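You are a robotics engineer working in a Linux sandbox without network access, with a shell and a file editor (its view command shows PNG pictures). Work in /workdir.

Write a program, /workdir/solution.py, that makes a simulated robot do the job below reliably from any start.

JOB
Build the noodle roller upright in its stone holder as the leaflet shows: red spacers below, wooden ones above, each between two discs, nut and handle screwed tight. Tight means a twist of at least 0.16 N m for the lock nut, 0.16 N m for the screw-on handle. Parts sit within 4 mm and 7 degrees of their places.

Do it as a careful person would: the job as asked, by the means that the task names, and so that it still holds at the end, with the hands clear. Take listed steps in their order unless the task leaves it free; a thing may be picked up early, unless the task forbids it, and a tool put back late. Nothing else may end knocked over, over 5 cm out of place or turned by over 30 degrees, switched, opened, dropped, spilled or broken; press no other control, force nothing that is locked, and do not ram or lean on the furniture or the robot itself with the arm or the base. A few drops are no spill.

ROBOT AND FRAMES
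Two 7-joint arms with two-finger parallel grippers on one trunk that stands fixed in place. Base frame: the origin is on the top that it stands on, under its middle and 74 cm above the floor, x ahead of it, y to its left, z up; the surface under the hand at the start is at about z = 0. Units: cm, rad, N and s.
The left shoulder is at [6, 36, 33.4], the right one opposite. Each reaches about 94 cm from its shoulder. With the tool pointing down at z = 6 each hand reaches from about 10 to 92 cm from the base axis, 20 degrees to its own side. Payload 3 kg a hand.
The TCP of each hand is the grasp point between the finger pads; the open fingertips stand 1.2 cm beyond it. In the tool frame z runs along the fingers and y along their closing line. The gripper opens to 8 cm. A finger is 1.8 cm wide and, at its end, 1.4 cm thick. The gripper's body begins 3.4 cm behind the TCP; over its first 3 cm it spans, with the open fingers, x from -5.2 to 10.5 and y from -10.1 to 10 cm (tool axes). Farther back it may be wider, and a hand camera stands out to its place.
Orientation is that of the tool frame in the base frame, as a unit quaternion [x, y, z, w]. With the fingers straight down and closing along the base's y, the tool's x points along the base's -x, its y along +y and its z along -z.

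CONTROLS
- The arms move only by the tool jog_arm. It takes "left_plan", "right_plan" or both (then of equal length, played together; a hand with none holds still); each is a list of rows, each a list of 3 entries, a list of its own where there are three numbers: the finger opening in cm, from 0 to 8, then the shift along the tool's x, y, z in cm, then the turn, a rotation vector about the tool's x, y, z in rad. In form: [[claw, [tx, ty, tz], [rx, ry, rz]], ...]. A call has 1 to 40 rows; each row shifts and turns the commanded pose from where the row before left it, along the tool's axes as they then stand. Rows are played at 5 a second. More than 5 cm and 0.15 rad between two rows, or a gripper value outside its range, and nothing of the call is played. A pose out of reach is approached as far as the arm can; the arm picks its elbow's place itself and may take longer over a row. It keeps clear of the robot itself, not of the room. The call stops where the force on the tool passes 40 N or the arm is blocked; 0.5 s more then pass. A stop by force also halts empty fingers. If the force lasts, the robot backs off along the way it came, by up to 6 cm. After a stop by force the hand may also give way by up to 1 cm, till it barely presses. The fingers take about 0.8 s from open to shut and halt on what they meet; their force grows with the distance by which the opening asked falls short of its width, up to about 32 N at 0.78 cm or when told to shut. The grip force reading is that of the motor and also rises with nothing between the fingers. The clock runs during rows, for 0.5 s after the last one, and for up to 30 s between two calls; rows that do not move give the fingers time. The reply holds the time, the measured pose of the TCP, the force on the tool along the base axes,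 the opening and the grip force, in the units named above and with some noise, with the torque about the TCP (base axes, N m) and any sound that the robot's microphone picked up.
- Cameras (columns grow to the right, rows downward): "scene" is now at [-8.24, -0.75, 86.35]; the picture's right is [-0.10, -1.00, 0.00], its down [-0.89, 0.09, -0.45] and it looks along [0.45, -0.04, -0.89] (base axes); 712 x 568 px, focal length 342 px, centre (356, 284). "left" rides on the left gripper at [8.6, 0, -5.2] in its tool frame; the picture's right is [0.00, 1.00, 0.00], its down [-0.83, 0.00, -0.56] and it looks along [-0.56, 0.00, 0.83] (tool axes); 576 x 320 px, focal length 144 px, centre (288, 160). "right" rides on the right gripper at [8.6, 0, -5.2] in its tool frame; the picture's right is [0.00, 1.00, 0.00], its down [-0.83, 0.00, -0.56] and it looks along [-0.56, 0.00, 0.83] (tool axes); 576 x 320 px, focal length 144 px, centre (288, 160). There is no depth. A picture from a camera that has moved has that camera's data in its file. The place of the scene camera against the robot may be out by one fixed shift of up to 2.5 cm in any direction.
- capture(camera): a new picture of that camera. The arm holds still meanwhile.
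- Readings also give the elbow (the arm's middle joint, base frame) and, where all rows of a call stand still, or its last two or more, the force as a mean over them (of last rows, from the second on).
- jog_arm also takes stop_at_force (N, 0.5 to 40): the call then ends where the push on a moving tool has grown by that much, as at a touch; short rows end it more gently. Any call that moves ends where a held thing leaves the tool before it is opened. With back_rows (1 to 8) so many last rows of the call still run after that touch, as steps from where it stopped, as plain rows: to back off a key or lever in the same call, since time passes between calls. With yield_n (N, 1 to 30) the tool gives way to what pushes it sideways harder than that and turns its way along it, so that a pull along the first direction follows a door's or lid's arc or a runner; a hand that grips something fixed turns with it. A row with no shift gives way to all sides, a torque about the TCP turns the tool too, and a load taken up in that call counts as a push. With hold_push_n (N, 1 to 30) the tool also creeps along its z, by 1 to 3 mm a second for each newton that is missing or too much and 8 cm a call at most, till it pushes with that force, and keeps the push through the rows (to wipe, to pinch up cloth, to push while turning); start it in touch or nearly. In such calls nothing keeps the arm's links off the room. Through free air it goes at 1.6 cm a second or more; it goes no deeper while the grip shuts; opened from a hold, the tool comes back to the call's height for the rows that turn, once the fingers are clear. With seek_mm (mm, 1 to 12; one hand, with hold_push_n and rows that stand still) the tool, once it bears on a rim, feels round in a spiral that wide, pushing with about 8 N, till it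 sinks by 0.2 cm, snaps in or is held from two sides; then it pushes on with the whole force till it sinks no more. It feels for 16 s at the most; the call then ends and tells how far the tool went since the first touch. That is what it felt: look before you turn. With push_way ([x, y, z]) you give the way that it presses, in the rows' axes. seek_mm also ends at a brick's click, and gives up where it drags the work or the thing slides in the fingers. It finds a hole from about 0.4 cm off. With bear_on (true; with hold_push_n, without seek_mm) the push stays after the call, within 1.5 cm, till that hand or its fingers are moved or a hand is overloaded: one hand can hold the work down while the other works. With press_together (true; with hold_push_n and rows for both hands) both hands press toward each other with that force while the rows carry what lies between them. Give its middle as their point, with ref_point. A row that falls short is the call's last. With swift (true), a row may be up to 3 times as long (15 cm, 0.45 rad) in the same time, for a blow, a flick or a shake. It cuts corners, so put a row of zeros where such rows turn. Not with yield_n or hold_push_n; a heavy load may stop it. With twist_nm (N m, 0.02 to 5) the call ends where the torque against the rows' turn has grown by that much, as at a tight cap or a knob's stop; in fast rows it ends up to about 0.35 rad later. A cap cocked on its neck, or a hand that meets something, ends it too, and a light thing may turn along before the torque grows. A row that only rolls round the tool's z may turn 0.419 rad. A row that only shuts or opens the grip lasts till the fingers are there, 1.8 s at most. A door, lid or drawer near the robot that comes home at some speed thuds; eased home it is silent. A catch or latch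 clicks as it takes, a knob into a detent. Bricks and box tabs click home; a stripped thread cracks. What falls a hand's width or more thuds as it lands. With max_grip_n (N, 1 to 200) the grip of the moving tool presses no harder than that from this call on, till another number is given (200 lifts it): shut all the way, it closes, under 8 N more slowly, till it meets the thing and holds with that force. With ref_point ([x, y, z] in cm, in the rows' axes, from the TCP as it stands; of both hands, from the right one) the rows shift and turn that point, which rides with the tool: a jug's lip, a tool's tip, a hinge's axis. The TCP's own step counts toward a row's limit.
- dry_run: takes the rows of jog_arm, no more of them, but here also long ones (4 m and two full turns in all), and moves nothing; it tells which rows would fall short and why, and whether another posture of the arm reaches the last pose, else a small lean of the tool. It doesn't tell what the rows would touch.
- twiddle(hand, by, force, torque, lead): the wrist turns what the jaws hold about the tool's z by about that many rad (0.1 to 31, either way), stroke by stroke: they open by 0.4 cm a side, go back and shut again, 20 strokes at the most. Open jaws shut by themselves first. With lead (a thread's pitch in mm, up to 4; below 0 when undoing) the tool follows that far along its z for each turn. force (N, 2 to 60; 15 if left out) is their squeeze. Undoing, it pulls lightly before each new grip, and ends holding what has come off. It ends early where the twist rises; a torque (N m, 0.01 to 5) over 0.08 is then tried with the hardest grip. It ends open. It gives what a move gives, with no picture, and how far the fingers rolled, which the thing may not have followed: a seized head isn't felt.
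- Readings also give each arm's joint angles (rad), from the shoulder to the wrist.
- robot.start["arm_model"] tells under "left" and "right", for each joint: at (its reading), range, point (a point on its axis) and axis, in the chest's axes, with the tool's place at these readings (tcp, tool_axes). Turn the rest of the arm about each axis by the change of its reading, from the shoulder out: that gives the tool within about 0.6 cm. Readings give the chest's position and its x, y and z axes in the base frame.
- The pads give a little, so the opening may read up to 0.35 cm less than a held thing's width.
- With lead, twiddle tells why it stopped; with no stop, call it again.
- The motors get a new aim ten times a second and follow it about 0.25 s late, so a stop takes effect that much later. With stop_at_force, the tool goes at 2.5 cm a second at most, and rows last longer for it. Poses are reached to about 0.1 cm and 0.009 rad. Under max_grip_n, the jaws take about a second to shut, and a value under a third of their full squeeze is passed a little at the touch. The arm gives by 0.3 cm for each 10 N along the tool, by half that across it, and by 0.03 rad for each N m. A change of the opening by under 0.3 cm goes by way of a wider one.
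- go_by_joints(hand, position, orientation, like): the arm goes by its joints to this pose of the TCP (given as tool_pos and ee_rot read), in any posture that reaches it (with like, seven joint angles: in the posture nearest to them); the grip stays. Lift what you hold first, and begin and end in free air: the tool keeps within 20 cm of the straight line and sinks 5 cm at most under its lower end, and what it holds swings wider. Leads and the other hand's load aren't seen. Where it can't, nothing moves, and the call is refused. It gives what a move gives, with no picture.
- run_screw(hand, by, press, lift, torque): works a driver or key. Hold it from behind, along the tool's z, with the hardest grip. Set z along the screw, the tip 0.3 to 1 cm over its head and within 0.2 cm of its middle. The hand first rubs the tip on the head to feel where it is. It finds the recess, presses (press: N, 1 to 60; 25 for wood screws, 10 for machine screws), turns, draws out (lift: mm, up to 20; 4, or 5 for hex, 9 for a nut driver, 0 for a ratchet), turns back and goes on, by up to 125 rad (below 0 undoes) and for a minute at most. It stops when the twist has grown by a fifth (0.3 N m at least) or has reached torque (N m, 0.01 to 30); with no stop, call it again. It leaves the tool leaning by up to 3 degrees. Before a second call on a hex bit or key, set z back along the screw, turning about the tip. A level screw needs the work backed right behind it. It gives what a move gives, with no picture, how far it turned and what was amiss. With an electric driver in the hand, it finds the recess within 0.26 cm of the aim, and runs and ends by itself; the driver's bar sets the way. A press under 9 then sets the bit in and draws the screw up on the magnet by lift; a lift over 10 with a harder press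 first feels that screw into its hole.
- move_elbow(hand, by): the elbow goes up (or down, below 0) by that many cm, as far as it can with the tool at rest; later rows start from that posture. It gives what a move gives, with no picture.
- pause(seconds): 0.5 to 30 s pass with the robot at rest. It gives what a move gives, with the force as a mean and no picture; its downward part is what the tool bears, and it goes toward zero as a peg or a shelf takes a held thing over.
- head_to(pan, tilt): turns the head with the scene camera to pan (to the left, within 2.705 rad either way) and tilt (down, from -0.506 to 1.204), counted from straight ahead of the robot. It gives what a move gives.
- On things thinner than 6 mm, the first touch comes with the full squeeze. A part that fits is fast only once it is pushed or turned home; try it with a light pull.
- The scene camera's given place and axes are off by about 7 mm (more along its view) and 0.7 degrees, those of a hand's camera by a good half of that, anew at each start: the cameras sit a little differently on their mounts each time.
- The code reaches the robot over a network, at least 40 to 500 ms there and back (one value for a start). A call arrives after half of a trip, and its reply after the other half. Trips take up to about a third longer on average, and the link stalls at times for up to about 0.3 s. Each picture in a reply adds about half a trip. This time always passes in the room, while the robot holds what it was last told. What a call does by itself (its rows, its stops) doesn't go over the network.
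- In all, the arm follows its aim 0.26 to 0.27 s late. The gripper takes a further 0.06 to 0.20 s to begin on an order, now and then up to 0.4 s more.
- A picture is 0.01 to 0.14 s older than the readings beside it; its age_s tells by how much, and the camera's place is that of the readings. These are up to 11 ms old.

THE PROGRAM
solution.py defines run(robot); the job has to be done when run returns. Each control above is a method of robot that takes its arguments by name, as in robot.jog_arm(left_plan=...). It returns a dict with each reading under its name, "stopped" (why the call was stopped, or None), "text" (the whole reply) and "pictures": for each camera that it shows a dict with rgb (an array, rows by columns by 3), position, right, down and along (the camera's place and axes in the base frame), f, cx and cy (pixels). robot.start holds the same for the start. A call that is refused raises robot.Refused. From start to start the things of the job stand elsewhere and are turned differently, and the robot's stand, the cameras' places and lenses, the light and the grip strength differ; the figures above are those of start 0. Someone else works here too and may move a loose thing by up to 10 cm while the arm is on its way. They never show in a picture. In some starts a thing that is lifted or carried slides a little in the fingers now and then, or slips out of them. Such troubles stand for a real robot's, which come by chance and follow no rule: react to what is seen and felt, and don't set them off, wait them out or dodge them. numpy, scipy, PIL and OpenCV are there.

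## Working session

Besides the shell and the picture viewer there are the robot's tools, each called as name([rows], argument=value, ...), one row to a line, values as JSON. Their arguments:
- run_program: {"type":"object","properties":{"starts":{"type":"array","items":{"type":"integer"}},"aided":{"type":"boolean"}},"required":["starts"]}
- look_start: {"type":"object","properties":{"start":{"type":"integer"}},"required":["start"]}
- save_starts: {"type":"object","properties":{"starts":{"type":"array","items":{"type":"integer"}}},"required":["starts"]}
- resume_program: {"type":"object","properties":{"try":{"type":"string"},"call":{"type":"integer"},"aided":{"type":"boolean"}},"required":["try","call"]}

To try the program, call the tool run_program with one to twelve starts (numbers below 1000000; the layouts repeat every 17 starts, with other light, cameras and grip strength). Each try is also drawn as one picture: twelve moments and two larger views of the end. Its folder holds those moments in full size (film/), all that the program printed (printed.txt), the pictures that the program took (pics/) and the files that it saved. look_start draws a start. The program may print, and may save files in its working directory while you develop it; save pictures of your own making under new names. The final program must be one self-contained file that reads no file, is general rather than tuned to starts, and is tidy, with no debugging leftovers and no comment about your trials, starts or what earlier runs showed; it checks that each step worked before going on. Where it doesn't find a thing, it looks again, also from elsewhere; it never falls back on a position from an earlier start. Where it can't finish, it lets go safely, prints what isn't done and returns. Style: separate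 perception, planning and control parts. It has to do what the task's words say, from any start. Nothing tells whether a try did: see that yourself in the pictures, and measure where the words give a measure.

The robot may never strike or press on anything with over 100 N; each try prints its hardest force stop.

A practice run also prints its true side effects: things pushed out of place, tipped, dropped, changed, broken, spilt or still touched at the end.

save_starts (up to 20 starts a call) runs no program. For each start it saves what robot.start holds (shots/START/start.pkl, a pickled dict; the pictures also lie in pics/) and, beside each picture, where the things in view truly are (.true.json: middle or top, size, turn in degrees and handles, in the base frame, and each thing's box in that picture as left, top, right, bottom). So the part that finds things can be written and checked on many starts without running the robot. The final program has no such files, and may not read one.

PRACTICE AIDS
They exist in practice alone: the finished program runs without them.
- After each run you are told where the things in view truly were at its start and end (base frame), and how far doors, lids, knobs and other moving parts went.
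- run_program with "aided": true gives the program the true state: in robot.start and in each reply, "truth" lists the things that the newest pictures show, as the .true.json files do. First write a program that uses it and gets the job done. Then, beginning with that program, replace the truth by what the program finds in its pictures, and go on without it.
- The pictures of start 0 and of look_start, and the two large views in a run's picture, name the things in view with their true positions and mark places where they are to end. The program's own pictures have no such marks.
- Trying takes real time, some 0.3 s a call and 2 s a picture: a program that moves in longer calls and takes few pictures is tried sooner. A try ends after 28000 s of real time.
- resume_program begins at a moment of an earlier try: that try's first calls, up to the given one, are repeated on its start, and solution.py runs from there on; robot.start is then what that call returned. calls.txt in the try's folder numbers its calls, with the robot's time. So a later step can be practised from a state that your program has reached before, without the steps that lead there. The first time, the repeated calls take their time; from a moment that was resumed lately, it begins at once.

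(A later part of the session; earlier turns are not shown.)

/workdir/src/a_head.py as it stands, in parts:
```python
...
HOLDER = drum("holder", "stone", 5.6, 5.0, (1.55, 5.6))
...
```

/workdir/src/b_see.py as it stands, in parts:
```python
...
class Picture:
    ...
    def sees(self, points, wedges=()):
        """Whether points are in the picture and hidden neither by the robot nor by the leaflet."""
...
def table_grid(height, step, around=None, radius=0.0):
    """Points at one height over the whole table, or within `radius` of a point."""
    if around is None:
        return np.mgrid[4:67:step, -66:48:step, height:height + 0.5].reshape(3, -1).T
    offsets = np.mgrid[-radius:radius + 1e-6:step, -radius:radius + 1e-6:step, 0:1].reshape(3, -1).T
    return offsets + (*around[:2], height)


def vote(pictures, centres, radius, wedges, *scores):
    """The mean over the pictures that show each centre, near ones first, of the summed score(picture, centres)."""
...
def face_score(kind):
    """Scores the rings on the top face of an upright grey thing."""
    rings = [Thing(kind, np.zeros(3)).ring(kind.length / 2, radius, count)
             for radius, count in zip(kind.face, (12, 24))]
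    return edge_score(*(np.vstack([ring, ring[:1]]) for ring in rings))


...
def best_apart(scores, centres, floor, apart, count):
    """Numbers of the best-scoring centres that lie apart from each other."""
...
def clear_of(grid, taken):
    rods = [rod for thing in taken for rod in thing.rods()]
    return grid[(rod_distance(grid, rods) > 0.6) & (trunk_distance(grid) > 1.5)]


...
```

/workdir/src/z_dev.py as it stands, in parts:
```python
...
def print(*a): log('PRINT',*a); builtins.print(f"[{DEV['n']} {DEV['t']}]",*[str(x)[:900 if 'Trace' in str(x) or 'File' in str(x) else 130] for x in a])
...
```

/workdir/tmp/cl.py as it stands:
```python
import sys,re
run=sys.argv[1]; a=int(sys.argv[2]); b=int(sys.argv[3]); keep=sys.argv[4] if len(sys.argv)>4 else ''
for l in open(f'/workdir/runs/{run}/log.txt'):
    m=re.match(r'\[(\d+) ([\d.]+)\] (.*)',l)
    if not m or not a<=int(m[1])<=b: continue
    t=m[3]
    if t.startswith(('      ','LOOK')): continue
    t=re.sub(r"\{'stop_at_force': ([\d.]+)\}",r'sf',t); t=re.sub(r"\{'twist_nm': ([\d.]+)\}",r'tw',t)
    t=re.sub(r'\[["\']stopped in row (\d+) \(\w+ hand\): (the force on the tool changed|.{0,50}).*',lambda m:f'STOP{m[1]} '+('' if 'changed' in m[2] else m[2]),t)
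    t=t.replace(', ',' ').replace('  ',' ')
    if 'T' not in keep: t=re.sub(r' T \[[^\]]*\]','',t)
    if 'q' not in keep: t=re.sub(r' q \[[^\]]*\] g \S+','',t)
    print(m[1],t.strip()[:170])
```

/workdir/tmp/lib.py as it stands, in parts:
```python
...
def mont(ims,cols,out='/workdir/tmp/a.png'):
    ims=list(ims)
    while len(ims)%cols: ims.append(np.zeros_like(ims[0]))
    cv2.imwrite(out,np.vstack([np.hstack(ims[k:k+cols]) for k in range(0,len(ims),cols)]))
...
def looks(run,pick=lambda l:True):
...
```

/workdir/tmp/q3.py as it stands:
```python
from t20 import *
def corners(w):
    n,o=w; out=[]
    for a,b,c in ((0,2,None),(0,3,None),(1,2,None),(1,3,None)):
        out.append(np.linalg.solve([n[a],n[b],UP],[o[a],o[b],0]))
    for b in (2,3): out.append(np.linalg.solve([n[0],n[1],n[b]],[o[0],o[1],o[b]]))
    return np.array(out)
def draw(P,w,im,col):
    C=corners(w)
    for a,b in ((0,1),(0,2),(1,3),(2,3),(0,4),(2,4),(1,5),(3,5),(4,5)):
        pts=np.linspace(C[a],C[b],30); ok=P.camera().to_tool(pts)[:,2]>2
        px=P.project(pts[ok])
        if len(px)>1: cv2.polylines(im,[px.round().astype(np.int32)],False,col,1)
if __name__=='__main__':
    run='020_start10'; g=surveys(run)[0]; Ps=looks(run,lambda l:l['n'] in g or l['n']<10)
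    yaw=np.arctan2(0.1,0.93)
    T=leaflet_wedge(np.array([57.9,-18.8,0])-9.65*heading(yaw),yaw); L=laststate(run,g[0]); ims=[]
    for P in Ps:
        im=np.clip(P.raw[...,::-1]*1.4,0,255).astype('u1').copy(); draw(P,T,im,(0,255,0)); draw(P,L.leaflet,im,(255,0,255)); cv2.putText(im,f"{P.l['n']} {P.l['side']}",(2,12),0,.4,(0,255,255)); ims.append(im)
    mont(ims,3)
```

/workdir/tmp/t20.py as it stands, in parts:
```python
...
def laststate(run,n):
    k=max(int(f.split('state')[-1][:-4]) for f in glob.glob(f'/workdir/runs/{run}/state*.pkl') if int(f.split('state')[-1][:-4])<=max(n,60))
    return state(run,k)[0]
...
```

```bash
cd /workdir; python3 tmp/cl.py 023_start13 295 360 q | cut -c1-230; ls runs/023_start13 runs/023_start13/film
```

```text
295 r jog 1 [41.98 -46.01 32.98] F [1.4 0.6 0.2] w 6.78 q [ 0.5 -0.71 -0.7  2.59 -0.47 1.18 -1.62] g 0.0
296 r go_  [39.17 -38.18 9.63] F [-0.1 0.4 0.0] w 6.78 q [ 0.23 -0.05 -0.31 2.93 -0.05 0.26 -1.61] g 0.0
297 DRY every row is in reach
297 TRAVEL right 0.5s of 2166 cost 0.0 q [ 0.23 -0.05 -0.31 2.93 -0.05 0.26 -1.61]
298 NEAR disc [ 39.17 -38.13  2.2 ] moved [0.02 0.04 0. ] true[39.1 -38.2 2.2] tilt 0 err[0.07 0.07 0. ]
299 r jog 2 [39.18 -38.18 9.64] F [0.0 0.2 0.7] w 6.78 q [ 0.23 -0.05 -0.31 2.93 -0.05 0.26 -1.6 ] g 0.1
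300 r jog 17 sf [39.09 -38.12 2.67] F [0.3 -0.3 0.0] w 6.78 q [ 0.03 0.27 0.  2.87 0.37 0.01 -1.92] g 0.1
301 r jog 2 [39.09 -38.12 2.67] F [-0.5 0.5 -0.2] w 5.01 q [ 0.03 0.27 0.  2.87 0.37 0.01 -1.92] g 27.0
302 r jog 5 [39.08 -38.35 9.55] F [-0.1 0.2 -1.7] w 5.01 q [ 0.26 -0.05 -0.35 2.94 -0.06 0.25 -1.61] g 26.7
303 r jog 3 [39.25 -39.25 6.56] F [0.1 -0.3 -0.4] w 5.01 q [ 0.25 0.1 -0.29 2.91 0.21 0.14 -1.82] g 26.7
303 FAULT drop [ 39.25 -39.25  6.56]
304 r jog 3 [39.3 -39.13 6.52] F [-0.1 -0.3 -0.3] w 6.23 q [ 0.25 0.1 -0.29 2.91 0.21 0.14 -1.82] g 0.1
305 r jog 2 [39.34 -39.21 8.67] F [-0.4 0.0 -0.5] w 6.23 q [ 0.29 -0.  -0.38 2.92 0.01 0.22 -1.67] g 0.0
306 r jog 2 [39.35 -39.2 8.67] F [-0.2 -0.4 -0.6] w 0.03 q [ 0.29 -0.  -0.38 2.92 0.01 0.22 -1.68] g 19.2
306 PRINT Setback in part 7 of the stack (disc): the disc is not in the fingers
307 l jog 3 [42.0 36.04 33.02] F [0.8 0.0 0.5] w 4.79 q [ 0.06 -0.59 -0.06 2.64 -0.03 1.09 -1.89] g 0.2
308 r jog 3 [39.35 -39.2 8.67] F [-0.1 0.0 0.7] w 4.84 q [ 0.29 -0.  -0.38 2.92 0.01 0.22 -1.68] g 0.0
308 TRAVEL left 0.1s of 9 cost 0.0 q [ 0.06 -0.59 -0.06 2.64 -0.03 1.09 -1.89]
309 r go_  [41.99 -46.04 32.99] F [-0.2 0.4 0.1] w 4.84 q [ 0.12 -0.57 -0.36 2.6 -0.22 1.1 -1.84] g 0.0
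309 TRAVEL right 0.1s of 9 cost 0.0 q [ 0.12 -0.57 -0.36 2.6 -0.22 1.1 -1.84]
312 SURVEY True 2.6s pics 2+0 missing {} holder [52.  6.  2.5] [-47.72 72.07 -2.16 44.16 26.5 ]
313 l go_  [37.33 37.3 36.09] F [-0.2 0.2 -0.2] w 4.79 q [-0.04 -0.63 0.01 2.56 -0.  1.42 -2.02] g 0.0
314 l go_  [48.72 22.3 49.48] F [0.8 -0.2 0.5] w 4.79 q [ 0.15 -0.37 0.14 2.04 0.02 1.44 -1.65] g 0.0
315 l go_  [48.72 16.36 26.12] F [0.1 0.3 0.3] w 4.79 q [ 0.89 -0.15 -0.46 2.42 -0.09 0.86 -3.25] g 0.0
315 TRAVEL left 0.4s of 26 cost 0.4 q [ 0.89 -0.15 -0.46 2.42 -0.09 0.86 -3.25]
317 l go_  [43.65 34.72 28.05] F [0.5 0.4 0.3] w 4.79 q [ 0.28 -0.21 -0.06 2.42 -0.39 1.38 -2.51] g 0.0
318 l go_  [47.53 33.43 16.04] F [-0.7 -0.3 -1.2] w 4.79 q [-1.22 0.64 1.41 2.32 -0.8  1.37 -1.7 ] g 0.0
319 l go_  [43.36 20.97 14.65] F [-0.7 0.6 0.1] w 4.79 q [-1.31 1.28 1.6  2.59 -1.39 1.34 -0.9 ] g 0.0
319 TRAVEL left 0.4s of 53 cost 0.0 q [-1.31 1.28 1.6  2.59 -1.39 1.34 -0.9 ]
321 l go_  [40.74 21.88 18.2] F [-0.9 -0.1 0.2] w 4.79 q [-1.43 1.15 1.74 2.68 -1.23 1.28 0.63] g 0.0
321 TRAVEL left 0.3s of 60 cost 0.0 q [-1.43 1.15 1.74 2.68 -1.23 1.28 0.63]
323 l go_  [42.77 20.05 13.78] F [0.1 0.1 0.1] w 4.79 q [-1.36 0.24 1.68 2.7 -0.49 0.52 1.73] g 0.1
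323 TRAVEL left 0.3s of 42 cost 0.0 q [-1.36 0.24 1.68 2.7 -0.49 0.52 1.73]
325 l go_  [41.99 35.99 33.0] F [0.0 0.7 0.2] w 4.79 q [-0.05 -0.59 0.04 2.64 0.03 1.08 -1.95] g 0.0
325 TRAVEL left 0.1s of 9 cost 0.0 q [-0.05 -0.59 0.04 2.64 0.03 1.08 -1.95]
327 r go_  [44.19 -26.55 22.47] F [-0.1 -0.3 0.2] w 4.84 q [ 1.12 -0.46 -0.91 2.68 -0.5  0.83 -1.93] g 0.2
327 TRAVEL right 0.3s of 57 cost 0.0 q [ 1.12 -0.46 -0.91 2.68 -0.5  0.83 -1.93]
329 r go_  [40.48 -22.95 14.59] F [1.8 2.6 2.8] w 4.84 q [ 1.54 -0.44 -1.33 2.77 -0.77 0.64 -3.21] g 0.0
329 TRAVEL right 0.3s of 60 cost 0.0 q [ 1.54 -0.44 -1.33 2.77 -0.77 0.64 -3.21]
331 r go_  [37.7 -22.15 18.01] F [-2.6 1.6 0.3] w 4.84 q [ 1.16 -0.46 -0.85 2.85 -0.56 0.68 1.41] g 0.1
331 TRAVEL right 0.3s of 60 cost 0.0 q [ 1.16 -0.46 -0.85 2.85 -0.56 0.68 1.41]
333 r go_  [42.68 -22.61 16.12] F [-4.9 -0.8 3.0] w 5.24 q [ 1.55 -0.45 -1.35 2.72 -0.63 0.65 0.23] g 0.1 ['stopped (right hand): the force on the tool passed its limit at 49
333 PRINT Setback in part 7 of the stack (disc): the right arm was stopped on its way
334 l jog 3 [42.0 35.98 33.02] F [-0.2 -0.8 0.5] w 4.79 q [-0.05 -0.59 0.04 2.64 0.03 1.09 -1.95] g 0.0
335 r jog 3 [42.72 -22.64 16.12] F [-2.4 -1.2 3.1] w 4.83 q [ 1.55 -0.44 -1.34 2.72 -0.64 0.64 0.25] g 0.1
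335 TRAVEL left 0.1s of 9 cost 0.0 q [-0.05 -0.59 0.04 2.64 0.03 1.09 -1.95]
336 r go_  [41.98 -45.99 32.94] F [0.3 0.2 0.0] w 4.83 q [ 0.93 -1.07 -0.98 2.54 -0.82 1.45 -1.32] g 0.0
336 TRAVEL right 0.1s of 9 cost 0.0 q [ 0.93 -1.07 -0.98 2.54 -0.82 1.45 -1.32]
339 SURVEY True 2.8s pics 2+0 missing {} holder [52.  6.  2.5] [-47.54 71.87 -2.73 44.73 26.5 ]
340 l go_  [56.0 24.91 22.95] F [-0.2 -0.9 -0.3] w 4.79 q [-0.11 0.04 0.33 2.31 -0.01 0.8 -2.51] g 0.0
340 TRAVEL left 0.1s of 13 cost 0.4 q [-0.11 0.04 0.33 2.31 -0.01 0.8 -2.51]
342 l go_  [51.31 23.75 14.98] F [-1.2 -0.4 0.4] w 4.79 q [-0.65 0.15 0.9  2.5 -0.22 0.56 -1.15] g 0.2
342 TRAVEL left 0.3s of 57 cost 0.0 q [-0.65 0.15 0.9  2.5 -0.22 0.56 -1.15]
344 l go_  [48.58 22.96 18.53] F [0.3 -0.8 -0.5] w 4.79 q [-0.2 -0.07 0.5  2.57 0.06 0.63 0.26] g 0.2
344 TRAVEL left 0.3s of 53 cost 0.0 q [-0.2 -0.07 0.5  2.57 0.06 0.63 0.26]
346 l go_  [51.14 22.62 14.12] F [0.1 0.2 -0.9] w 4.79 q [-0.28 0.14 0.56 2.5 -0.14 0.53 1.57] g 0.2
346 TRAVEL left 0.2s of 30 cost 0.4 q [-0.28 0.14 0.56 2.5 -0.14 0.53 1.57]
348 l go_  [42.01 36.02 33.0] F [0.2 -0.3 -0.3] w 4.79 q [ 0.06 -0.59 -0.05 2.64 -0.04 1.09 -1.89] g 0.0
348 TRAVEL left 0.1s of 9 cost 0.0 q [ 0.06 -0.59 -0.05 2.64 -0.04 1.09 -1.89]
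350 r go_  [45.32 -21.6 21.94] F [-0.7 0.1 0.4] w 4.83 q [ 1.71 -0.89 -1.34 2.55 -0.99 1.13 -2.07] g 0.2
350 TRAVEL right 0.3s of 53 cost 0.0 q [ 1.71 -0.89 -1.34 2.55 -0.99 1.13 -2.07]
352 r go_  [40.61 -20.73 14.07] F [2.3 2.7 2.6] w 4.8 q [ 1.79 -1.04 -1.54 2.67 -1.28 1.13 -3.04] g 0.1
352 TRAVEL right 0.3s of 60 cost 0.4 q [ 1.79 -1.04 -1.54 2.67 -1.28 1.13 -3.04]
354 r go_  [37.54 -21.52 17.74] F [-2.8 0.7 7.1] w 4.82 q [ 1.04 -0.4 -0.7  2.87 -0.45 0.62 0.75] g 0.0
354 TRAVEL right 0.3s of 60 cost 0.0 q [ 1.04 -0.4 -0.7  2.87 -0.45 0.62 0.75]
356 r go_  [40.6 -22.62 18.79] F [-2.7 -0.8 0.2] w 4.82 q [ 1.55 -0.91 -1.32 2.74 -1.1  1.  -0.03] g 0.1 ['stopped (right hand): the force on the tool passed its limit at 40 
356 PRINT Setback in part 7 of the stack (disc): the right arm was stopped on its way
357 l jog 3 [42.0 36.0 33.02] F [0.3 0.8 -0.3] w 4.79 q [ 0.06 -0.59 -0.05 2.64 -0.04 1.09 -1.89] g 0.1
358 r jog 3 [40.56 -22.62 18.82] F [-1.7 -0.8 0.6] w 4.82 q [ 1.55 -0.91 -1.32 2.75 -1.1  1.  -0.03] g 0.1
358 TRAVEL left 0.1s of 9 cost 0.0 q [ 0.06 -0.59 -0.05 2.64 -0.04 1.09 -1.89]
359 r go_  [42.01 -45.96 32.99] F [0.1 0.3 -0.3] w 4.82 q [ 1.04 -1.22 -1.01 2.52 -0.92 1.57 -1.23] g 0.2
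359 TRAVEL right 0.1s of 9 cost 0.0 q [ 1.04 -1.22 -1.01 2.52 -0.92 1.57 -1.23]
runs/023_start13:
calls.txt
film
film.png
layout.pkl
log.txt
looks.pkl
pics
printed.txt
solution.py
state0.pkl
state113.pkl
state143.pkl
state171.pkl
state198.pkl
state224.pkl
state293.pkl
state31.pkl
state532.pkl
state86.pkl

runs/023_start13/film:
00_0s.png
01_41s.png
02_102s.png
03_151s.png
04_217s.png
05_304s.png
06_381s.png
07_525s.png
08_694s.png
09_815s.png
10_920s.png
11_1035s.png
```

```bash
cd /workdir; grep -n "SURVEY" runs/023_*/log.txt | cut -c1-200; ls runs/023_start13/pics | head -60 | tr '\n' ' '; cat tmp/t20.py | head -40; cat tmp/q10.py
```

```text
runs/023_start0/log.txt:13:[9 13.2] SURVEY True 3.2s pics 2+0 missing {} holder [36.23 -8.47  2.5 ]  [-43.38  67.25   0.01  41.99  26.5 ]
runs/023_start0/log.txt:49:[34 74.4] SURVEY True 10.9s pics 2+8 missing {} holder [36.42 -8.26  2.5 ]  [-43.71  67.62   0.13  41.87  26.5 ]
runs/023_start0/log.txt:67:[34 74.4] SURVEY True 10.4s pics 2+8 missing {} holder [36.53 -8.48  2.5 ]  [-43.54  67.42  -0.69  42.69  26.5 ]
runs/023_start0/log.txt:239:[155 337.8] SURVEY True 2.5s pics 2+0 missing {} holder [36.53 -8.49  2.5 ]  [-43.41  67.28   0.13  41.87  26.5 ]
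runs/023_start0/log.txt:274:[179 397.6] SURVEY True 9.7s pics 2+8 missing {} holder [36.54 -8.52  2.5 ]  [-43.55  67.43  -0.37  42.37  26.5 ]
runs/023_start0/log.txt:357:[233 512.7] SURVEY True 2.6s pics 2+0 missing {} holder [36.55 -8.51  2.5 ]  [-43.55  67.44   0.09  41.91  26.5 ]
runs/023_start0/log.txt:393:[258 571.9] SURVEY True 9.8s pics 2+8 missing {} holder [36.56 -8.49  2.5 ]  [-43.55  67.44  -0.59  42.59  26.5 ]
runs/023_start0/log.txt:824:[590 1246.5] SURVEY True 2.3s pics 2+0 missing {} holder [36.53 -8.52  2.5 ]  [-43.51  67.39  -0.45  42.45  26.5 ]
runs/023_start0/log.txt:859:[614 1300.1] SURVEY True 8.0s pics 2+8 missing {} holder [36.56 -8.52  2.5 ]  [-43.69  67.59  -0.52  42.52  26.5 ]
runs/023_start11/log.txt:12:[8 12.2] SURVEY True 3.1s pics 2+0 missing {} holder [ 31.65 -14.29   2.5 ]  [-42.01  65.73   7.7   34.3   26.5 ]
runs/023_start11/log.txt:45:[30 58.8] SURVEY True 10.3s pics 2+8 missing {} holder [ 31.56 -13.76   2.5 ]  [-42.18  65.91   6.08  35.92  26.5 ]
runs/023_start11/log.txt:63:[30 58.8] SURVEY True 9.6s pics 2+8 missing {} holder [ 31.52 -13.51   2.5 ]  [-42.11  65.84   5.96  36.04  26.5 ]
runs/023_start12/log.txt:13:[9 14.0] SURVEY True 2.9s pics 2+0 missing {} holder [36.92 -7.62  2.5 ]  [-47.2   71.49   3.59  38.41  26.5 ]
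runs/023_start12/log.txt:49:[34 73.5] SURVEY True 10.7s pics 2+8 missing {} holder [36.66 -8.68  2.5 ]  [-47.45  71.77   4.32  37.68  26.5 ]
runs/023_start12/log.txt:67:[34 73.5] SURVEY True 10.1s pics 2+8 missing {} holder [36.5  -8.43  2.5 ]  [-47.84  72.2    5.18  36.82  26.5 ]
runs/023_start12/log.txt:113:[57 138.1] SURVEY True 2.9s pics 2+0 missing {} holder [36.53 -8.36  2.5 ]  [-47.61  71.95   3.97  38.03  26.5 ]
runs/023_start12/log.txt:149:[82 201.1] SURVEY True 9.5s pics 2+8 missing {} holder [36.5  -8.42  2.5 ]  [-47.62  71.96   4.15  37.85  26.5 ]
runs/023_start12/log.txt:167:[82 201.1] SURVEY True 9.5s pics 2+8 missing {} holder [36.51 -8.36  2.5 ]  [-47.73  72.09   4.55  37.45  26.5 ]
runs/023_start12/log.txt:310:[182 429.9] SURVEY True 2.8s pics 2+0 missing {} holder [36.58 -8.31  2.5 ]  [-47.93  72.31   5.06  36.94  26.5 ]
runs/023_start12/log.txt:346:[207 489.3] SURVEY True 9.7s pics 2+8 missing {} holder [36.53 -8.38  2.5 ]  [-47.82  72.19   5.11  36.89  26.5 ]
runs/023_start12/log.txt:810:[561 1269.6] SURVEY True 2.3s pics 2+0 missing {} holder [36.59 -8.33  2.5 ]  [-47.8   72.16   4.6   37.4   26.5 ]
runs/023_start12/log.txt:848:[588 1333.2] SURVEY True 7.9s pics 2+8 missing {} holder [36.53 -8.36  2.5 ]  [-47.73  72.09   5.25  36.75  26.5 ]
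runs/023_start13/log.txt:12:[8 11.4] SURVEY True 3.4s pics 2+0 missing {} holder [ 36.58 -17.86   2.5 ]  [-47.85  72.22  -1.58  43.58  26.5 ]
runs/023_start13/log.txt:46:[31 60.1] SURVEY True 10.7s pics 2+8 missing {} holder [ 36.59 -18.42   2.5 ]  [-48.3   72.71  -2.75  44.75  26.5 ]
runs/023_start13/log.txt:64:[31 60.1] SURVEY True 9.9s pics 2+8 missing {} holder [ 36.55 -18.49   2.5 ]  [-47.85  72.22  -2.18  44.18  26.5 ]
runs/023_start13/log.txt:348:[240 465.5] SURVEY True 3.0s pics 2+0 missing {} holder [ 36.55 -18.47   2.5 ]  [-47.36  71.67  -3.28  45.28  26.5 ]
runs/023_start13/log.txt:384:[265 515.3] SURVEY True 9.5s pics 2+8 missing {} holder [ 36.57 -18.51   2.5 ]  [-47.6   71.94  -2.73  44.73  26.5 ]
runs/023_start13/log.txt:454:[312 604.9] SURVEY True 2.6s pics 2+0 missing {} holder [52.   6.   2.5]  [-47.72  72.07  -2.16  44.16  26.5 ]
runs/023_start13/log.txt:492:[339 658.0] SURVEY True 2.8s pics 2+0 missing {} holder [52.   6.   2.5]  [-47.54  71.87  -2.73  44.73  26.5 ]
runs/023_start13/log.txt:526:[362 699.2] SURVEY True 2.9s pics 2+0 missing {} holder [ 36.51 -23.47   2.5 ]  [-47.67  72.02  -2.26  44.26  26.5 ]
runs/023_start13/log.txt:561:[386 745.3] SURVEY True 9.7s pics 2+8 missing {} holder [ 36.49 -23.48   2.5 ]  [-47.75  72.1   -2.35  44.35  26.5 ]
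runs/023_start13/log.txt:616:[423 815.0] SURVEY True 2.9s pics 2+0 missing {} holder [ 36.51 -23.52   2.5 ]  [-47.54  71.87  -2.62  44.62  26.5 ]
runs/023_start13/log.txt:652:[448 863.2] SURVEY True 9.2s pics 2+8 missing {} holder [ 36.49 -23.52   2.5 ]  [-47.56  71.89  -2.54  44.54  26.5 ]
runs/023_start13/log.txt:699:[477 919.6] SURVEY True 2.9s pics 2+0 missing {} holder [ 36.51 -23.56   2.5 ]  [-47.74  72.09  -2.7   44.7   26.5 ]
runs/023_start13/log.txt:737:[504 972.2] SURVEY True 9.5s pics 2+8 missing {} holder [ 36.5  -23.51   2.5 ]  [-47.92  72.29  -2.47  44.47  26.5 ]
runs/023_start15/log.txt:13:[9 12.8] SURVEY True 2.9s pics 2+0 missing {} holder [36.42 -8.43  2.5 ]  [-43.19  67.04  19.25  22.75  26.5 ]
runs/023_start15/log.txt:51:[36 70.8] SURVEY True 10.3s pics 2+8 missing {} holder [36.42 -8.85  2.5 ]  [-43.19  67.03  21.03  20.97  26.5 ]
runs/023_start15/log.txt:69:[36 70.8] SURVEY True 9.6s pics 2+8 missing {} holder [36.45 -8.43  2.5 ]  [-43.18  67.03  20.48  21.52  26.5 ]
runs/023_start15/log.txt:158:[90 187.7] SURVEY True 2.6s pics 2+0 missing {} holder [36.49 -8.4   2.5 ]  [-44.59  68.59  20.71  21.29  26.5 ]
runs/023_start15/log.txt:192:[113 240.7] SURVEY True 9.4s pics 2+8 missing {} holder [36.44 -8.47  2.5 ]  [-43.16  67.    20.24  21.76  26.5 ]
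runs/023_start15/log.txt:243:[140 289.1] SURVEY True 2.8s pics 2+0 missing {} holder [36.54 -8.33  2.5 ]  [-44.56  68.56  21.45  20.55  26.5 ]
runs/023_start15/log.txt:277:[163 341.6] SURVEY True 9.7s pics 2+8 missing {} holder [36.47 -8.47  2.5 ]  [-43.3   67.15  20.67  21.33  26.5 ]
runs/023_start15/log.txt:423:[266 561.9] SURVEY True 2.4s pics 2+0 missing {} holder [36.56 -8.4   2.5 ]  [-43.1   66.93  19.06  22.94  26.5 ]
runs/023_start15/log.txt:458:[290 617.3] SURVEY True 8.9s pics 2+8 missing {} holder [36.46 -8.45  2.5 ]  [-43.09  66.93  20.11  21.89  26.5 ]
runs/023_start15/log.txt:727:[496 1023.3] SURVEY True 2.3s pics 2+0 missing {} holder [36.55 -8.35  2.5 ]  [-43.2   67.04  18.89  23.11  26.5 ]
runs/023_start15/log.txt:764:[522 1078.0] SURVEY True 7.7s pics 2+8 missing {} holder [36.45 -8.46  2.5 ]  [-43.2   67.05  21.02  20.98  26.5 ]
runs/023_start15/log.txt:788:[535 1102.0] SURVEY True 2.4s pics 2+0 missing {} holder [36.53 -8.32  2.5 ]  [-43.    66.82  18.92  23.08  26.5 ]
runs/023_start15/log.txt:824:[560 1155.2] SURVEY True 8.5s pics 2+8 missing {} holder [36.47 -8.44  2.5 ]  [-43.31  67.17  20.27  21.73  26.5 ]
runs/023_start15/log.txt:1122:[808 1639.2] SURVEY True 1.4s pics 2+0 missing {} holder [36.41 -8.52  2.5 ]  [-44.59  68.59  20.52  21.48  26.5 ]
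runs/023_start15/log.txt:1161:[836 1700.9] SURVEY True 4.1s pics 2+8 missing {} holder [36.47 -8.49  2.5 ]  [-43.11  66.95  20.91  21.09  26.5 ]
runs/023_start15/log.txt:1193:[861 1740.6] SURVEY True 1.5s pics 2+0 missing {} holder [36.47 -8.48  2.5 ]  [-44.29  68.26  22.32  19.68  26.5 ]
runs/023_start15/log.txt:1231:[888 1797.2] SURVEY True 5.6s pics 2+8 missing {} holder [36.44 -8.43  2.5 ]  [-43.15  66.99  20.8   21.2   26.5 ]
runs/023_start16/log.txt:12:[8 11.0] SURVEY True 2.9s pics 2+0 missing {} holder [36.61  1.34  2.5 ]  [-44.73  68.75  29.32  12.68  26.5 ]
runs/023_start16/log.txt:46:[31 61.9] SURVEY True 10.0s pics 2+8 missing {} holder [36.64  1.69  2.5 ]  [-44.63  68.64  30.58  11.42  26.5 ]
runs/023_start16/log.txt:64:[31 61.9] SURVEY True 9.9s pics 2+8 missing {} holder [36.55  1.56  2.5 ]  [-44.63  68.64  30.58  11.42  26.5 ]
runs/023_start16/log.txt:208:[129 261.3] SURVEY True 2.8s pics 2+0 missing {} holder [36.55  1.59  2.5 ]  [-44.65  68.66  29.99  12.01  26.5 ]
runs/023_start16/log.txt:243:[153 310.8] SURVEY True 9.5s pics 2+8 missing {} holder [36.6   1.57  2.5 ]  [-44.57  68.57  31.12  10.88  26.5 ]
runs/023_start16/log.txt:542:[381 751.8] SURVEY True 2.5s pics 2+0 missing {} holder [36.57  1.66  2.5 ]  [-44.75  68.77  29.92  12.08  26.5 ]
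runs/023_start16/log.txt:577:[405 801.4] SURVEY True 8.6s pics 2+8 missing {} holder [36.56  1.55  2.5 ]  [-44.76  68.78  30.51  11.49  26.5 ]
runs/023_start16/log.txt:687:[486 959.3] SURVEY True 2.2s pics 2+0 missing {} holder [36.56  1.67  2.5 ]  [-44.75  68.77  29.28  12.72  26.5 ]
runs/023_start16/log.txt:723:[511 1010.2] SURVEY True 8.1s pics 2+8 missing {} holder [36.58  1.57  2.5 ]  [-44.75  68.78  30.52  11.48  26.5 ]
runs/023_start16/log.txt:748:[526 1039.7] SURVEY True 2.3s pics 2+0 missing {} holder [36.55  1.64  2.5 ]  [-44.68  68.7   29.71  12.29  26.5 ]
runs/023_start16/log.txt:790:[557 1100.8] SURVEY True 8.8s pics 2+8 missing {} holder [36.55  1.56  2.5 ]  [-44.79  68.81  31.08  10.92  26.5 ]
runs/023_start16/log.txt:927:[661 1280.0] SURVEY True 2.2s pics 2+0 missing {} holder [36.56  1.67  2.5 ]  [-44.68  68.69  29.76  12.24  26.5 ]
runs/023_start16/log.txt:968:[691 1334.8] SURVEY True 8.0s pics 2+8 missing {} holder [36.56  1.56  2.5 ]  [-44.71  68.72  30.57  11.43  26.5 ]
runs/023_start2/log.txt:12:[8 12.1] SURVEY True 3.4s pics 2+0 missing {} holder [ 36.82 -18.4    2.5 ]  [-46.8   71.04  -7.42  49.42  26.5 ]
runs/023_start2/log.txt:45:[30 66.4] SURVEY True 11.5s pics 2+8 missing {} holder [ 36.74 -18.58   2.5 ]  [-46.92  71.18  -7.09  49.09  26.5 ]
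runs/023_start2/log.txt:63:[30 66.4] SURVEY True 10.6s pics 2+8 missing {} holder [ 36.5  -18.44   2.5 ]  [-46.73  70.98  -7.49  49.49  26.5 ]
runs/023_start2/log.txt:102:[47 120.5] SURVEY True 3.2s pics 2+0 missing {} holder [ 36.45 -18.4    2.5 ]  [-46.69  70.92  -7.39  49.39  26.5 ]
runs/023_start2/log.txt:134:[68 166.2] SURVEY True 9.3s pics 2+8 missing {} holder [ 36.48 -18.45   2.5 ]  [-46.84  71.09  -7.4   49.4   26.5 ]
runs/023_start2/log.txt:152:[68 166.2] SURVEY True 9.3s pics 2+8 missing {} holder [ 36.5  -18.43   2.5 ]  [-46.84  71.09  -7.4   49.4   26.5 ]
runs/023_start2/log.txt:189:[84 211.4] SURVEY True 3.4s pics 2+0 missing {} holder [ 36.47 -18.37   2.5 ]  [-46.91  71.17  -6.84  48.84  26.5 ]
runs/023_start2/log.txt:222:[106 258.6] SURVEY True 9.7s pics 2+8 missing {} holder [ 36.5 -18.4   2.5]  [-46.99  71.26  -6.67  48.67  26.5 ]
runs/023_start2/log.txt:240:[106 258.6] SURVEY True 9.4s pics 2+8 missing {} holder [ 36.5  -18.43   2.5 ]  [-46.99  71.26  -6.67  48.67  26.5 ]
runs/023_start2/log.txt:278:[123 309.0] SURVEY True 3.1s pics 2+0 missing {} holder [ 36.47 -18.43   2.5 ]  [-46.54  70.75  -7.63  49.63  26.5 ]
runs/023_start2/log.txt:315:[149 367.6] SURVEY True 10.7s pics 2+8 missing {} holder [ 36.48 -18.47   2.5 ]  [-46.86  71.12  -7.17  49.17  26.5 ]
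runs/023_start2/log.txt:333:[149 367.6] SURVEY True 10.7s pics 2+8 missing {} holder [ 36.49 -18.46   2.5 ]  [-46.86  71.12  -7.17  49.17  26.5 ]
runs/023_start2/log.txt:553:[309 689.5] SURVEY True 2.9s pics 2+0 missing {} holder [ 36.44 -18.42   2.5 ]  [-46.59  70.81  -7.08  49.08  26.5 ]
runs/023_start2/log.txt:589:[334 741.6] SURVEY True 10.5s pics 2+8 missing {} holder [ 36.51 -18.43   2.5 ]  [-46.89  71.15  -7.27  49.27  26.5 ]
runs/023_start2/log.txt:928:[594 1223.1] SURVEY True 2.5s pics 2+0 missing {} holder [ 36.45 -18.42   2.5 ]  [-46.81  71.06  -6.98  48.98  26.5 ]
runs/023_start2/log.txt:965:[620 1270.9] SURVEY True 8.6s pics 2+8 missing {} holder [ 36.54 -18.44   2.5 ]  [-46.95  71.21  -7.11  49.11  26.5 ]
runs/023_start2/log.txt:991:[637 1299.7] SURVEY True 2.7s pics 2+0 missing {} holder [ 36.49 -18.43   2.5 ]  [-46.95  71.22  -7.03  49.03  26.5 ]
runs/023_start2/log.txt:1027:[662 1347.7] SURVEY True 8.1s pics 2+8 missing {} holder [ 36.54 -18.42   2.5 ]  [-46.92  71.19  -7.38  49.38  26.5 ]
runs/023_start2/log.txt:1083:[702 1419.7] SURVEY True 2.4s pics 2+0 missing {} holder [ 36.45 -18.4    2.5 ]  [-46.96  71.23  -6.98  48.98  26.5 ]
runs/023_start2/log.txt:1121:[729 1468.6] SURVEY True 7.9s pics 2+8 missing {} holder [ 36.52 -18.43   2.5 ]  [-46.94  71.2   -7.13  49.13  26.5 ]
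runs/023_start2/log.txt:1153:[752 1511.8] SURVEY True 2.5s pics 2+0 missing {} holder [ 36.49 -18.41   2.5 ]  [-46.97  71.24  -6.7   48.7   26.5 ]
runs/023_start2/log.txt:1189:[777 1559.0] SURVEY True 8.4s pics 2+8 missing {} holder [ 36.53 -18.46   2.5 ]  [-47.09  71.37  -6.67  48.67  26.5 ]
runs/023_start2/log.txt:1217:[797 1595.7] SURVEY True 2.3s pics 2+0 missing {'disc': 1} holder [ 36.49 -18.41   2.5 ]  [-46.92  71.18  -7.69  49.69  26.5 ]
runs/023_start2/log.txt:1252:[821 1641.1] SURVEY True 7.9s pics 2+8 missing {'disc': 1} holder [ 36.53 -18.46   2.5 ]  [-46.79  71.04  -7.87  49.87  26.5 ]
runs/023_start2/log.txt:1275:[833 1663.9] SURVEY True 2.1s pics 2+0 missing {'disc': 1} holder [ 36.49 -18.44   2.5 ]  [-46.84  71.09  -7.93  49.93  26.5 ]
runs/023_start2/log.txt:1312:[859 1713.8] SURVEY True 8.8s pics 2+8 missing {'disc': 1} holder [ 36.5  -18.43   2.5 ]  [-47.05  71.32  -7.01  49.01  26.5 ]
runs/023_start2/log.txt:1336:[872 1740.0] SURVEY True 2.3s pics 2+0 missing {'disc': 1} holder [ 36.48 -18.41   2.5 ]  [-47.02  71.29  -7.3   49.3   26.5 ]
runs/023_start2/log.txt:1368:[893 1780.8] SURVEY True 7.6s pics 2+8 missing {'disc': 1} holder [ 36.53 -18.44   2.5 ]  [-46.85  71.11  -7.59  49.59  26.5 ]
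runs/023_start3/log.txt:12:[8 11.4] SURVEY True 2.9s pics 2+0 missing {} holder [36.34 -8.46  2.5 ]  [-43.31  67.17   0.54  41.46  26.5 ]
runs/023_start3/log.txt:51:[36 70.9] SURVEY True 10.6s pics 2+8 missing {} holder [36.34 -8.    2.5 ]  [-43.54  67.43   2.72  39.28  26.5 ]
runs/023_start3/log.txt:69:[36 70.9] SURVEY True 10.0s pics 2+8 missing {} holder [36.4  -8.43  2.5 ]  [-43.61  67.5    2.24  39.76  26.5 ]
runs/023_start3/log.txt:342:[236 479.1] SURVEY True 2.6s pics 2+0 missing {} holder [36.34 -8.39  2.5 ]  [-43.47  67.35   1.84  40.16  26.5 ]
runs/023_start3/log.txt:377:[260 527.2] SURVEY True 9.2s pics 2+8 missing {} holder [36.43 -8.46  2.5 ]  [-43.64  67.54   2.44  39.56  26.5 ]
runs/023_start3/log.txt:422:[287 583.2] SURVEY True 2.6s pics 2+0 missing {} holder [36.31 -8.45  2.5 ]  [-43.32  67.19   1.68  40.32  26.5 ]
runs/023_start3/log.txt:457:[311 633.0] SURVEY True 9.5s pics 2+8 missing {} holder [36.42 -8.44  2.5 ]  [-43.65  67.54   2.02  39.98  26.5 ]
runs/023_start3/log.txt:596:[412 833.9] SURVEY True 2.3s pics 2+0 missing {} holder [36.32 -8.45  2.5 ]  [-43.49  67.37   2.12  39.88  26.5 ]
runs/023_start3/log.txt:631:[436 887.6] SURVEY True 8.3s pics 2+8 missing {} holder [36.42 -8.42  2.5 ]  [-43.5   67.38   2.3   39.7   26.5 ]
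runs/023_start3/log.txt:991:[731 1417.2] SURVEY True 1.5s pics 2+0 missing {} holder [36.35 -8.42  2.5 ]  [-43.49  67.37   1.51  40.49  26.5 ]
runs/023_start3/log.txt:1030:[759 1471.4] SURVEY True 4.7s pics 2+8 missing {} holder [36.42 -8.44  2.5 ]  [-43.77  67.68   2.41  39.59  26.5 ]
runs/023_start3/log.txt:1049:[772 1495.3] SURVEY True 1.2s pics 2+0 missing {} holder [36.37 -8.41  2.5 ]  [-43.49  67.37   1.57  40.43  26.5 ]
runs/023_start3/log.txt:1085:[797 1546.5] SURVEY True 5.3s pics 2+8 missing {} holder [36.42 -8.45  2.5 ]  [-43.68  67.58   2.53  39.47  26.5 ]
runs/023_start3/log.txt:1105:[811 1574.1] SURVEY True 1.4s pics 2+0 missing {} holder [36.34 -8.49  2.5 ]  [-43.44  67.32   1.47  40.53  26.5 ]
runs/023_start3/log.txt:1143:[838 1627.2] SURVEY True 5.1s pics 2+8 missing {} holder [36.43 -8.45  2.5 ]  [-43.65  67.55   2.84  39.16  26.5 ]
runs/023_start3/log.txt:1163:[852 1652.5] SURVEY True 1.6s pics 2+0 missing {} holder [36.34 -8.44  2.5 ]  [-43.4   67.27   1.33  40.67  26.5 ]
runs/023_start3/log.txt:1201:[879 1703.7] SURVEY True 5.1s pics 2+8 missing {} holder [36.41 -8.44  2.5 ]  [-43.65  67.55   2.84  39.16  26.5 ]
runs/023_start3/log.txt:1220:[892 1728.5] SURVEY True 1.5s pics 2+0 missing {} holder [36.33 -8.47  2.5 ]  [-43.63  67.52   2.12  39.88  26.5 ]
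runs/023_start3/log.txt:1255:[916 1778.9] SURVEY True 5.1s pics 2+8 missing {} holder [36.44 -8.44  2.5 ]  [-43.68  67.58   2.53  39.47  26.5 ]
runs/023_start4/log.txt:13:[9 12.7] SURVEY True 3.2s pics 2+0 missing {} holder [36.85 -7.77  2.5 ]  [-45.47  69.58  12.4   29.6   26.5 ]
runs/023_start4/log.txt:48:[33 66.2] SURVEY True 10.4s pics 2+8 missing {} holder [36.81 -8.45  2.5 ]  [-45.7   69.83  14.73  27.27  26.5 ]
runs/023_start4/log.txt:66:[33 66.2] SURVEY True 10.4s pics 2+8 missing {} holder [36.51 -8.46  2.5 ]  [-45.57  69.68  14.79  27.21  26.5 ]
runs/023_start5/log.txt:13:[9 13.3] SURVEY True 3.0s pics 2+0 missing {} holder [36.49 -8.38  2.5 ]  [-41.97  65.68  10.08  31.92  26.5 ]
runs/023_start5/log.txt:47:[32 69.5] SURVEY True 10.9s pics 2+8 missing {} holder [36.54 -8.14  2.5 ]  [-41.97  65.68   9.91  32.09  26.5 ]
runs/023_start5/log.txt:65:[32 69.5] SURVEY True 10.2s pics 2+8 missing {} holder [36.39 -8.44  2.5 ]  [-41.74  65.42  10.25  31.75  26.5 ]
runs/023_start5/log.txt:605:[447 919.0] SURVEY True 2.2s pics 2+0 missing {'wooden spacer': 1} holder [36.38 -8.43  2.5 ]  [-41.91  65.61  10.24  31.76  26.5 ]
runs/023_start5/log.txt:641:[472 975.9] SURVEY True 6.9s pics 2+8 missing {'wooden spacer': 1} holder [36.39 -8.48  2.5 ]  [-41.99  65.7   10.42  31.58  26.5 ]
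runs/023_start7/log.txt:13:[9 12.7] SURVEY True 3.1s pics 2+0 missing {} holder [ 36.49 -18.49   2.5 ]  [-40.48  64.03  -1.24  43.24  26.5 ]
runs/023_start7/log.txt:47:[32 58.4] SURVEY True 11.4s pics 2+8 missing {} holder [ 36.56 -18.56   2.5 ]  [-40.51  64.06  -4.    46.    26.5 ]
runs/023_start7/log.txt:65:[32 58.4] SURVEY True 11.2s pics 2+8 missing {} holder [ 36.54 -18.56   2.5 ]  [-40.26  63.78  -4.23  46.23  26.5 ]
runs/023_start7/log.txt:336:[234 453.7] SURVEY True 2.6s pics 2+0 missing {} holder [ 36.49 -18.54   2.5 ]  [-40.28  63.8   -1.17  43.17  26.5 ]
runs/023_start7/log.txt:374:[261 507.8] SURVEY True 9.4s pics 2+8 missing {} holder [ 36.55 -18.57   2.5 ]  [-40.47  64.01  -4.04  46.04  26.5 ]
runs/023_start7/log.txt:441:[303 587.4] SURVEY True 2.7s pics 2+0 missing {} holder [ 36.52 -18.52   2.5 ]  [-40.52  64.07  -0.68  42.68  26.5 ]
runs/023_start7/log.txt:475:[326 631.8] SURVEY True 9.7s pics 2+8 missing {} holder [ 36.55 -18.58   2.5 ]  [-40.32  63.84  -4.04  46.04  26.5 ]
runs/023_start7/log.txt:588:[407 791.4] SURVEY True 2.9s pics 2+0 missing {} holder [ 36.53 -18.58   2.5 ]  [-40.63  64.19  -0.42  42.42  26.5 ]
runs/023_start7/log.txt:625:[433 843.7] SURVEY True 9.6s pics 2+8 missing {} holder [ 36.53 -18.57   2.5 ]  [-40.45  63.98  -3.78  45.78  26.5 ]
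runs/023_start7/log.txt:875:[625 1180.9] SURVEY True 2.4s pics 2+0 missing {} holder [ 36.57 -18.59   2.5 ]  [-40.29  63.81  -1.14  43.14  26.5 ]
runs/023_start7/log.txt:911:[650 1230.8] SURVEY True 8.4s pics 2+8 missing {} holder [ 36.51 -18.58   2.5 ]  [-40.42  63.96  -3.94  45.94  26.5 ]
runs/023_start7/log.txt:1063:[784 1477.3] SURVEY True 1.6s pics 2+0 missing {} holder [ 36.55 -18.55   2.5 ]  [-40.29  63.81  -1.51  43.51  26.5 ]
runs/023_start7/log.txt:1098:[808 1521.0] SURVEY True 5.2s pics 2+8 missing {} holder [ 36.54 -18.59   2.5 ]  [-40.4   63.93  -3.91  45.91  26.5 ]
runs/023_start7/log.txt:1118:[822 1547.0] SURVEY True 1.5s pics 2+0 missing {} holder [ 36.53 -18.53   2.5 ]  [-40.16  63.67  -1.45  43.45  26.5 ]
runs/023_start7/log.txt:1157:[850 1598.5] SURVEY True 5.3s pics 2+8 missing {} holder [ 36.55 -18.58   2.5 ]  [-40.37  63.9   -4.32  46.32  26.5 ]
runs/023_start7/log.txt:1177:[864 1623.7] SURVEY True 1.5s pics 2+0 missing {} holder [ 36.52 -18.56   2.5 ]  [-40.29  63.82  -1.28  43.28  26.5 ]
runs/023_start7/log.txt:1214:[890 1671.6] SURVEY True 4.7s pics 2+8 missing {} holder [ 36.53 -18.57   2.5 ]  [-40.34  63.87  -4.01  46.01  26.5 ]
runs/023_start7/log.txt:1235:[905 1698.4] SURVEY True 1.6s pics 2+0 missing {} holder [ 36.51 -18.53   2.5 ]  [-40.22  63.73  -1.82  43.82  26.5 ]
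runs/023_start7/log.txt:1270:[929 1743.5] SURVEY True 5.1s pics 2+8 missing {} holder [ 36.52 -18.58   2.5 ]  [-40.39  63.92  -3.84  45.84  26.5 ]
runs/023_start7/log.txt:1291:[944 1769.5] SURVEY True 1.8s pics 2+0 missing {} holder [ 36.52 -18.52   2.5 ]  [-40.03  63.53  -1.71  43.71  26.5 ]
runs/023_start7/log.txt:1329:[971 1818.4] SURVEY True 5.3s pics 2+8 missing {} holder [ 36.56 -18.59   2.5 ]  [-40.4   63.93  -4.19  46.19  26.5 ]
runs/023_start9/log.txt:13:[9 12.4] SURVEY True 3.0s pics 2+0 missing {} holder [31.66 -9.49  2.5 ]  [-41.29  64.92  18.8   23.2   26.5 ]
runs/023_start9/log.txt:48:[33 59.6] SURVEY True 10.3s pics 2+8 missing {} holder [31.55 -9.09  2.5 ]  [-41.46  65.11  16.68  25.32  26.5 ]
runs/023_start9/log.txt:66:[33 59.6] SURVEY True 9.7s pics 2+8 missing {} holder [31.44 -8.59  2.5 ]  [-41.14  64.76  16.38  25.62  26.5 ]
runs/023_start9/log.txt:194:[118 226.9] SURVEY True 2.9s pics 2+0 missing {} holder [31.41 -8.63  2.5 ]  [-41.02  64.62  18.77  23.23  26.5 ]
runs/023_start9/log.txt:230:[143 277.6] SURVEY True 9.3s pics 2+8 missing {} holder [31.46 -8.58  2.5 ]  [-41.35  64.99  16.15  25.85  26.5 ]
runs/023_start9/log.txt:411:[275 530.8] SURVEY True 2.6s pics 2+0 missing {} holder [31.42 -8.71  2.5 ]  [-41.17  64.79  18.77  23.23  26.5 ]
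runs/023_start9/log.txt:443:[296 571.6] SURVEY True 8.8s pics 2+8 missing {} holder [31.45 -8.58  2.5 ]  [-41.14  64.76  16.21  25.79  26.5 ]
runs/023_start9/log.txt:461:[301 583.1] SURVEY True 2.6s pics 2+0 missing {} holder [31.43 -8.67  2.5 ]  [-41.03  64.63  19.12  22.88  26.5 ]
runs/023_start9/log.txt:496:[325 633.6] SURVEY True 9.1s pics 2+8 missing {} holder [31.45 -8.59  2.5 ]  [-41.35  64.99  16.15  25.85  26.5 ]
runs/023_start9/log.txt:514:[330 645.4] SURVEY True 2.7s pics 2+0 missing {} holder [31.45 -8.7   2.5 ]  [-41.02  64.62  18.77  23.23  26.5 ]
runs/023_start9/log.txt:550:[355 698.0] SURVEY True 9.2s pics 2+8 missing {} holder [31.44 -8.59  2.5 ]  [-41.38  65.02  16.85  25.15  26.5 ]
runs/023_start9/log.txt:579:[369 723.5] SURVEY True 2.7s pics 2+0 missing {} holder [31.44 -8.62  2.5 ]  [-41.03  64.64  19.35  22.65  26.5 ]
runs/023_start9/log.txt:611:[390 763.8] SURVEY True 8.7s pics 2+8 missing {} holder [31.43 -8.58  2.5 ]  [-41.27  64.9   16.56  25.44  26.5 ]
runs/023_start9/log.txt:644:[408 799.0] SURVEY True 2.5s pics 2+0 missing {} holder [31.44 -8.68  2.5 ]  [-41.02  64.62  18.77  23.23  26.5 ]
runs/023_start9/log.txt:681:[434 847.4] SURVEY True 9.2s pics 2+8 missing {} holder [31.46 -8.58  2.5 ]  [-41.35  64.99  16.15  25.85  26.5 ]
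000_left.json 000_left.png 000_right.json 000_right.png 000_scene.json 000_scene.png 007_scene.json 007_scene.png 008_left.json 008_left.png 009_right.json 009_right.png 013_left.json 013_left.png 016_left.json 016_left.png 018_left.json 018_left.png 021_left.json 021_left.png 026_left.json 026_left.png 028_right.json 028_right.png 031_right.json 031_right.png 033_right.json 033_right.png 036_right.json 036_right.png 038_right.json 038_right.png 039_left.json 039_left.png 046_left.json 046_left.png 057_left.json 057_left.png 063_left.json 063_left.png 075_right.json 075_right.png 078_right.json 078_right.png 097_left.json 097_left.png 100_left.json 100_left.png 106_right.json 106_right.png 111_right.json 111_right.png 121_right.json 121_right.png 134_right.json 134_right.png 137_left.json 137_left.png 143_left.json 143_left.png from rp import *
import re
def surveys(run):
    """yield (n, pictures) of each complete look_around"""
    ns=[]; out=[]
    for l in open(f'/workdir/runs/{run}/log.txt'):
        m=re.match(r'\[(\d+) .*?\] (LOOK|SURVEY \S+ \S+ pics (\d+)\+(\d+))',l)
        if not m: continue
        if m[2]=='LOOK': ns.append(int(m[1]))
        elif int(m[4]): 
            g=ns[-int(m[3])-int(m[4]):]
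            if not out or out[-1]!=g: out.append(g)
    return out
def laststate(run,n):
    k=max(int(f.split('state')[-1][:-4]) for f in glob.glob(f'/workdir/runs/{run}/state*.pkl') if int(f.split('state')[-1][:-4])<=max(n,60))
    return state(run,k)[0]
if __name__=='__main__':
  for run in sys.argv[1:]:
    for g in surveys(run)[:5]:
        Ps=looks(run,lambda l:l['n'] in g); L=laststate(run,g[0]); W=L.wedges()
        T={tuple(x['centre']):x for P in Ps for x in true(P,'fluted disc') if x['centre'][2]<6}
        t=time.time(); D=find_coloured(DISC,Ps,W,len(T),[L.holder]); t1=time.time()-t; t=time.time(); out=[]
        for d in D:
            d=locate(d,Ps,level(.3),W) or d; f=find_askew(d,Ps,W); x=min(T.values(),key=lambda x:np.linalg.norm(x['centre']-d.centre))
            out.append(np.r_[f.centre-x['centre'],np.degrees(np.arccos(f.axis[2])),x['tilt']])
            if x['tilt']>3 or x['centre'][2]<2: print('   tilted',d.centre,f.centre,f.axis,x)
        if out: o=np.array(out); o=o[o[:,4]<3]; print(run,g[0],len(T),len(D),round(t1,1),round(time.time()-t,1),'max err',len(o) and np.abs(o).max(0))
from q6 import *
NM={DISC:'fluted disc',RED:'short spacer',WOOD:'long spacer',NUT:'lock nut',HANDLE:'screw-on handle',SPINDLE:'roller spindle'}
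def check(L,Ps):
    T={}
    for P in Ps:
        for x in P.l['truth']:
            T.setdefault(x['name'],{})[tuple(np.round(x['centre'],0))]=x
    out=[]; worst=0
    for t in L.loose:
        c=list(T.get(NM[t.kind],{}).values())
        if not c: out.append(f'{t.kind.name}@{t.centre} NO TRUTH'); continue
        x=min(c,key=lambda x:np.linalg.norm(x['centre']-t.centre)); e=t.centre-x['centre']; tilt=np.degrees(np.arccos(min(abs(t.axis[2]),1)))
        if np.linalg.norm(e)>.6 or (t.kind is not SPINDLE and abs(tilt-min(x['tilt'],180-x['tilt']))>10): out.append(f"{t.kind.name}@{t.centre} tilt {tilt:.0f} true {x['centre']} {x['tilt']}")
        else: worst=max(worst,np.linalg.norm(e[:2]))
    return f'worst {worst:.2f}',out,{k.name:v for k,v in L.missing().items()}
if __name__=='__main__':
  for run in sys.argv[1:]:
    s=int(run.split('start')[1]); S=scene(s)
    for n,g in enumerate(surveys(run)[:6]):
        Ps=looks(run,lambda l:l['n'] in g)
        L=Layout() if n==0 else laststate(run,g[0])
        t=time.time(); L.survey(S,Ps); print(run,g[0],round(time.time()-t,1),len(L.loose),*check(L,Ps),flush=True)
```

```bash
cd /workdir/tmp; cat > r1.py <<'E'
from q10 import *
Ps=looks('023_start13',lambda l:l['n'] in (311,312,239,240))
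mont([P.raw[...,::-1] for P in Ps],2)
L=laststate('023_start13',311)
for pp in (Ps[:2],Ps[2:]):
    grid=clear_of(table_grid(2.5,.5),[]); v=vote(pp,grid,5.6,[L.leaflet],face_score(HOLDER))
    for k in best_apart(v,grid,0,5,4): print(grid[k],v[k])
    print([P.sees(L.holder.centre,[L.leaflet]) for P in pp])
E
python3 r1.py; cat q6.py | head -20
```

```text
[ 36.5 -18.5   2.5] 0.3368566272987326
[ 43.  -10.    2.5] 0.2976482999244604
[63.5 -6.   2.5] 0.290068992671263
[58.5 -5.   2.5] 0.23043608065951954
[np.True_, np.True_]
[52.   6.   2.5] 0.3952180233472179
[ 36.5 -18.5   2.5] 0.3421045712878212
[ 43.  -10.    2.5] 0.2988876682473965
[63.5 -6.   2.5] 0.2962740056324298
[np.True_, np.True_]
from q3 import *
def scene(s):
    st=start(s); K={d:Kinematics(st,d) for d in SIDES}
    B=[K[d].balls(np.array([st[d+'_joint angles']]),hand_balls(8.)) for d in SIDES]
    balls=(np.vstack([b[0][0] for b in B]),np.concatenate([b[1] for b in B]))
    P=Picture(st['pictures']['scene'],np.zeros(6),balls); P.raw=st['pictures']['scene']['rgb']; return P
def cen(w):
    if w is None: return None
    C=corners(w); return np.r_[C[:4,:2].mean(0),np.degrees(np.arctan2(-w[0][0][1],-w[0][0][0]))]
if __name__=='__main__':
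  ims=[]
  for run in ['018_start0','017_start7']+[f'020_start{s}' for s in (1,2,3,4,5,6,8,9,10,11,13,14)]:
    s=int(run.split('start')[1]); g=surveys(run)[0]; S=scene(s)
    first=looks(run,lambda l:l['n']<g[0]); Ps=looks(run,lambda l:l['n'] in g)
    for P in first: P.mount=np.zeros(6)
    t=time.time(); w0=find_leaflet(S,[S]); t0=time.time()-t; t=time.time(); w1=find_leaflet(S,first[:2]); t1=time.time()-t; t=time.time(); w2=find_leaflet(S,Ps); t2=time.time()-t
    print(run,cen(w0),cen(w1),cen(w2),np.round([t0,t1,t2],1),flush=True)
    pickle.dump(w2,open(f'leaf{s}.pkl','wb'))

    for P in (Ps[0],Ps[-1]):
```

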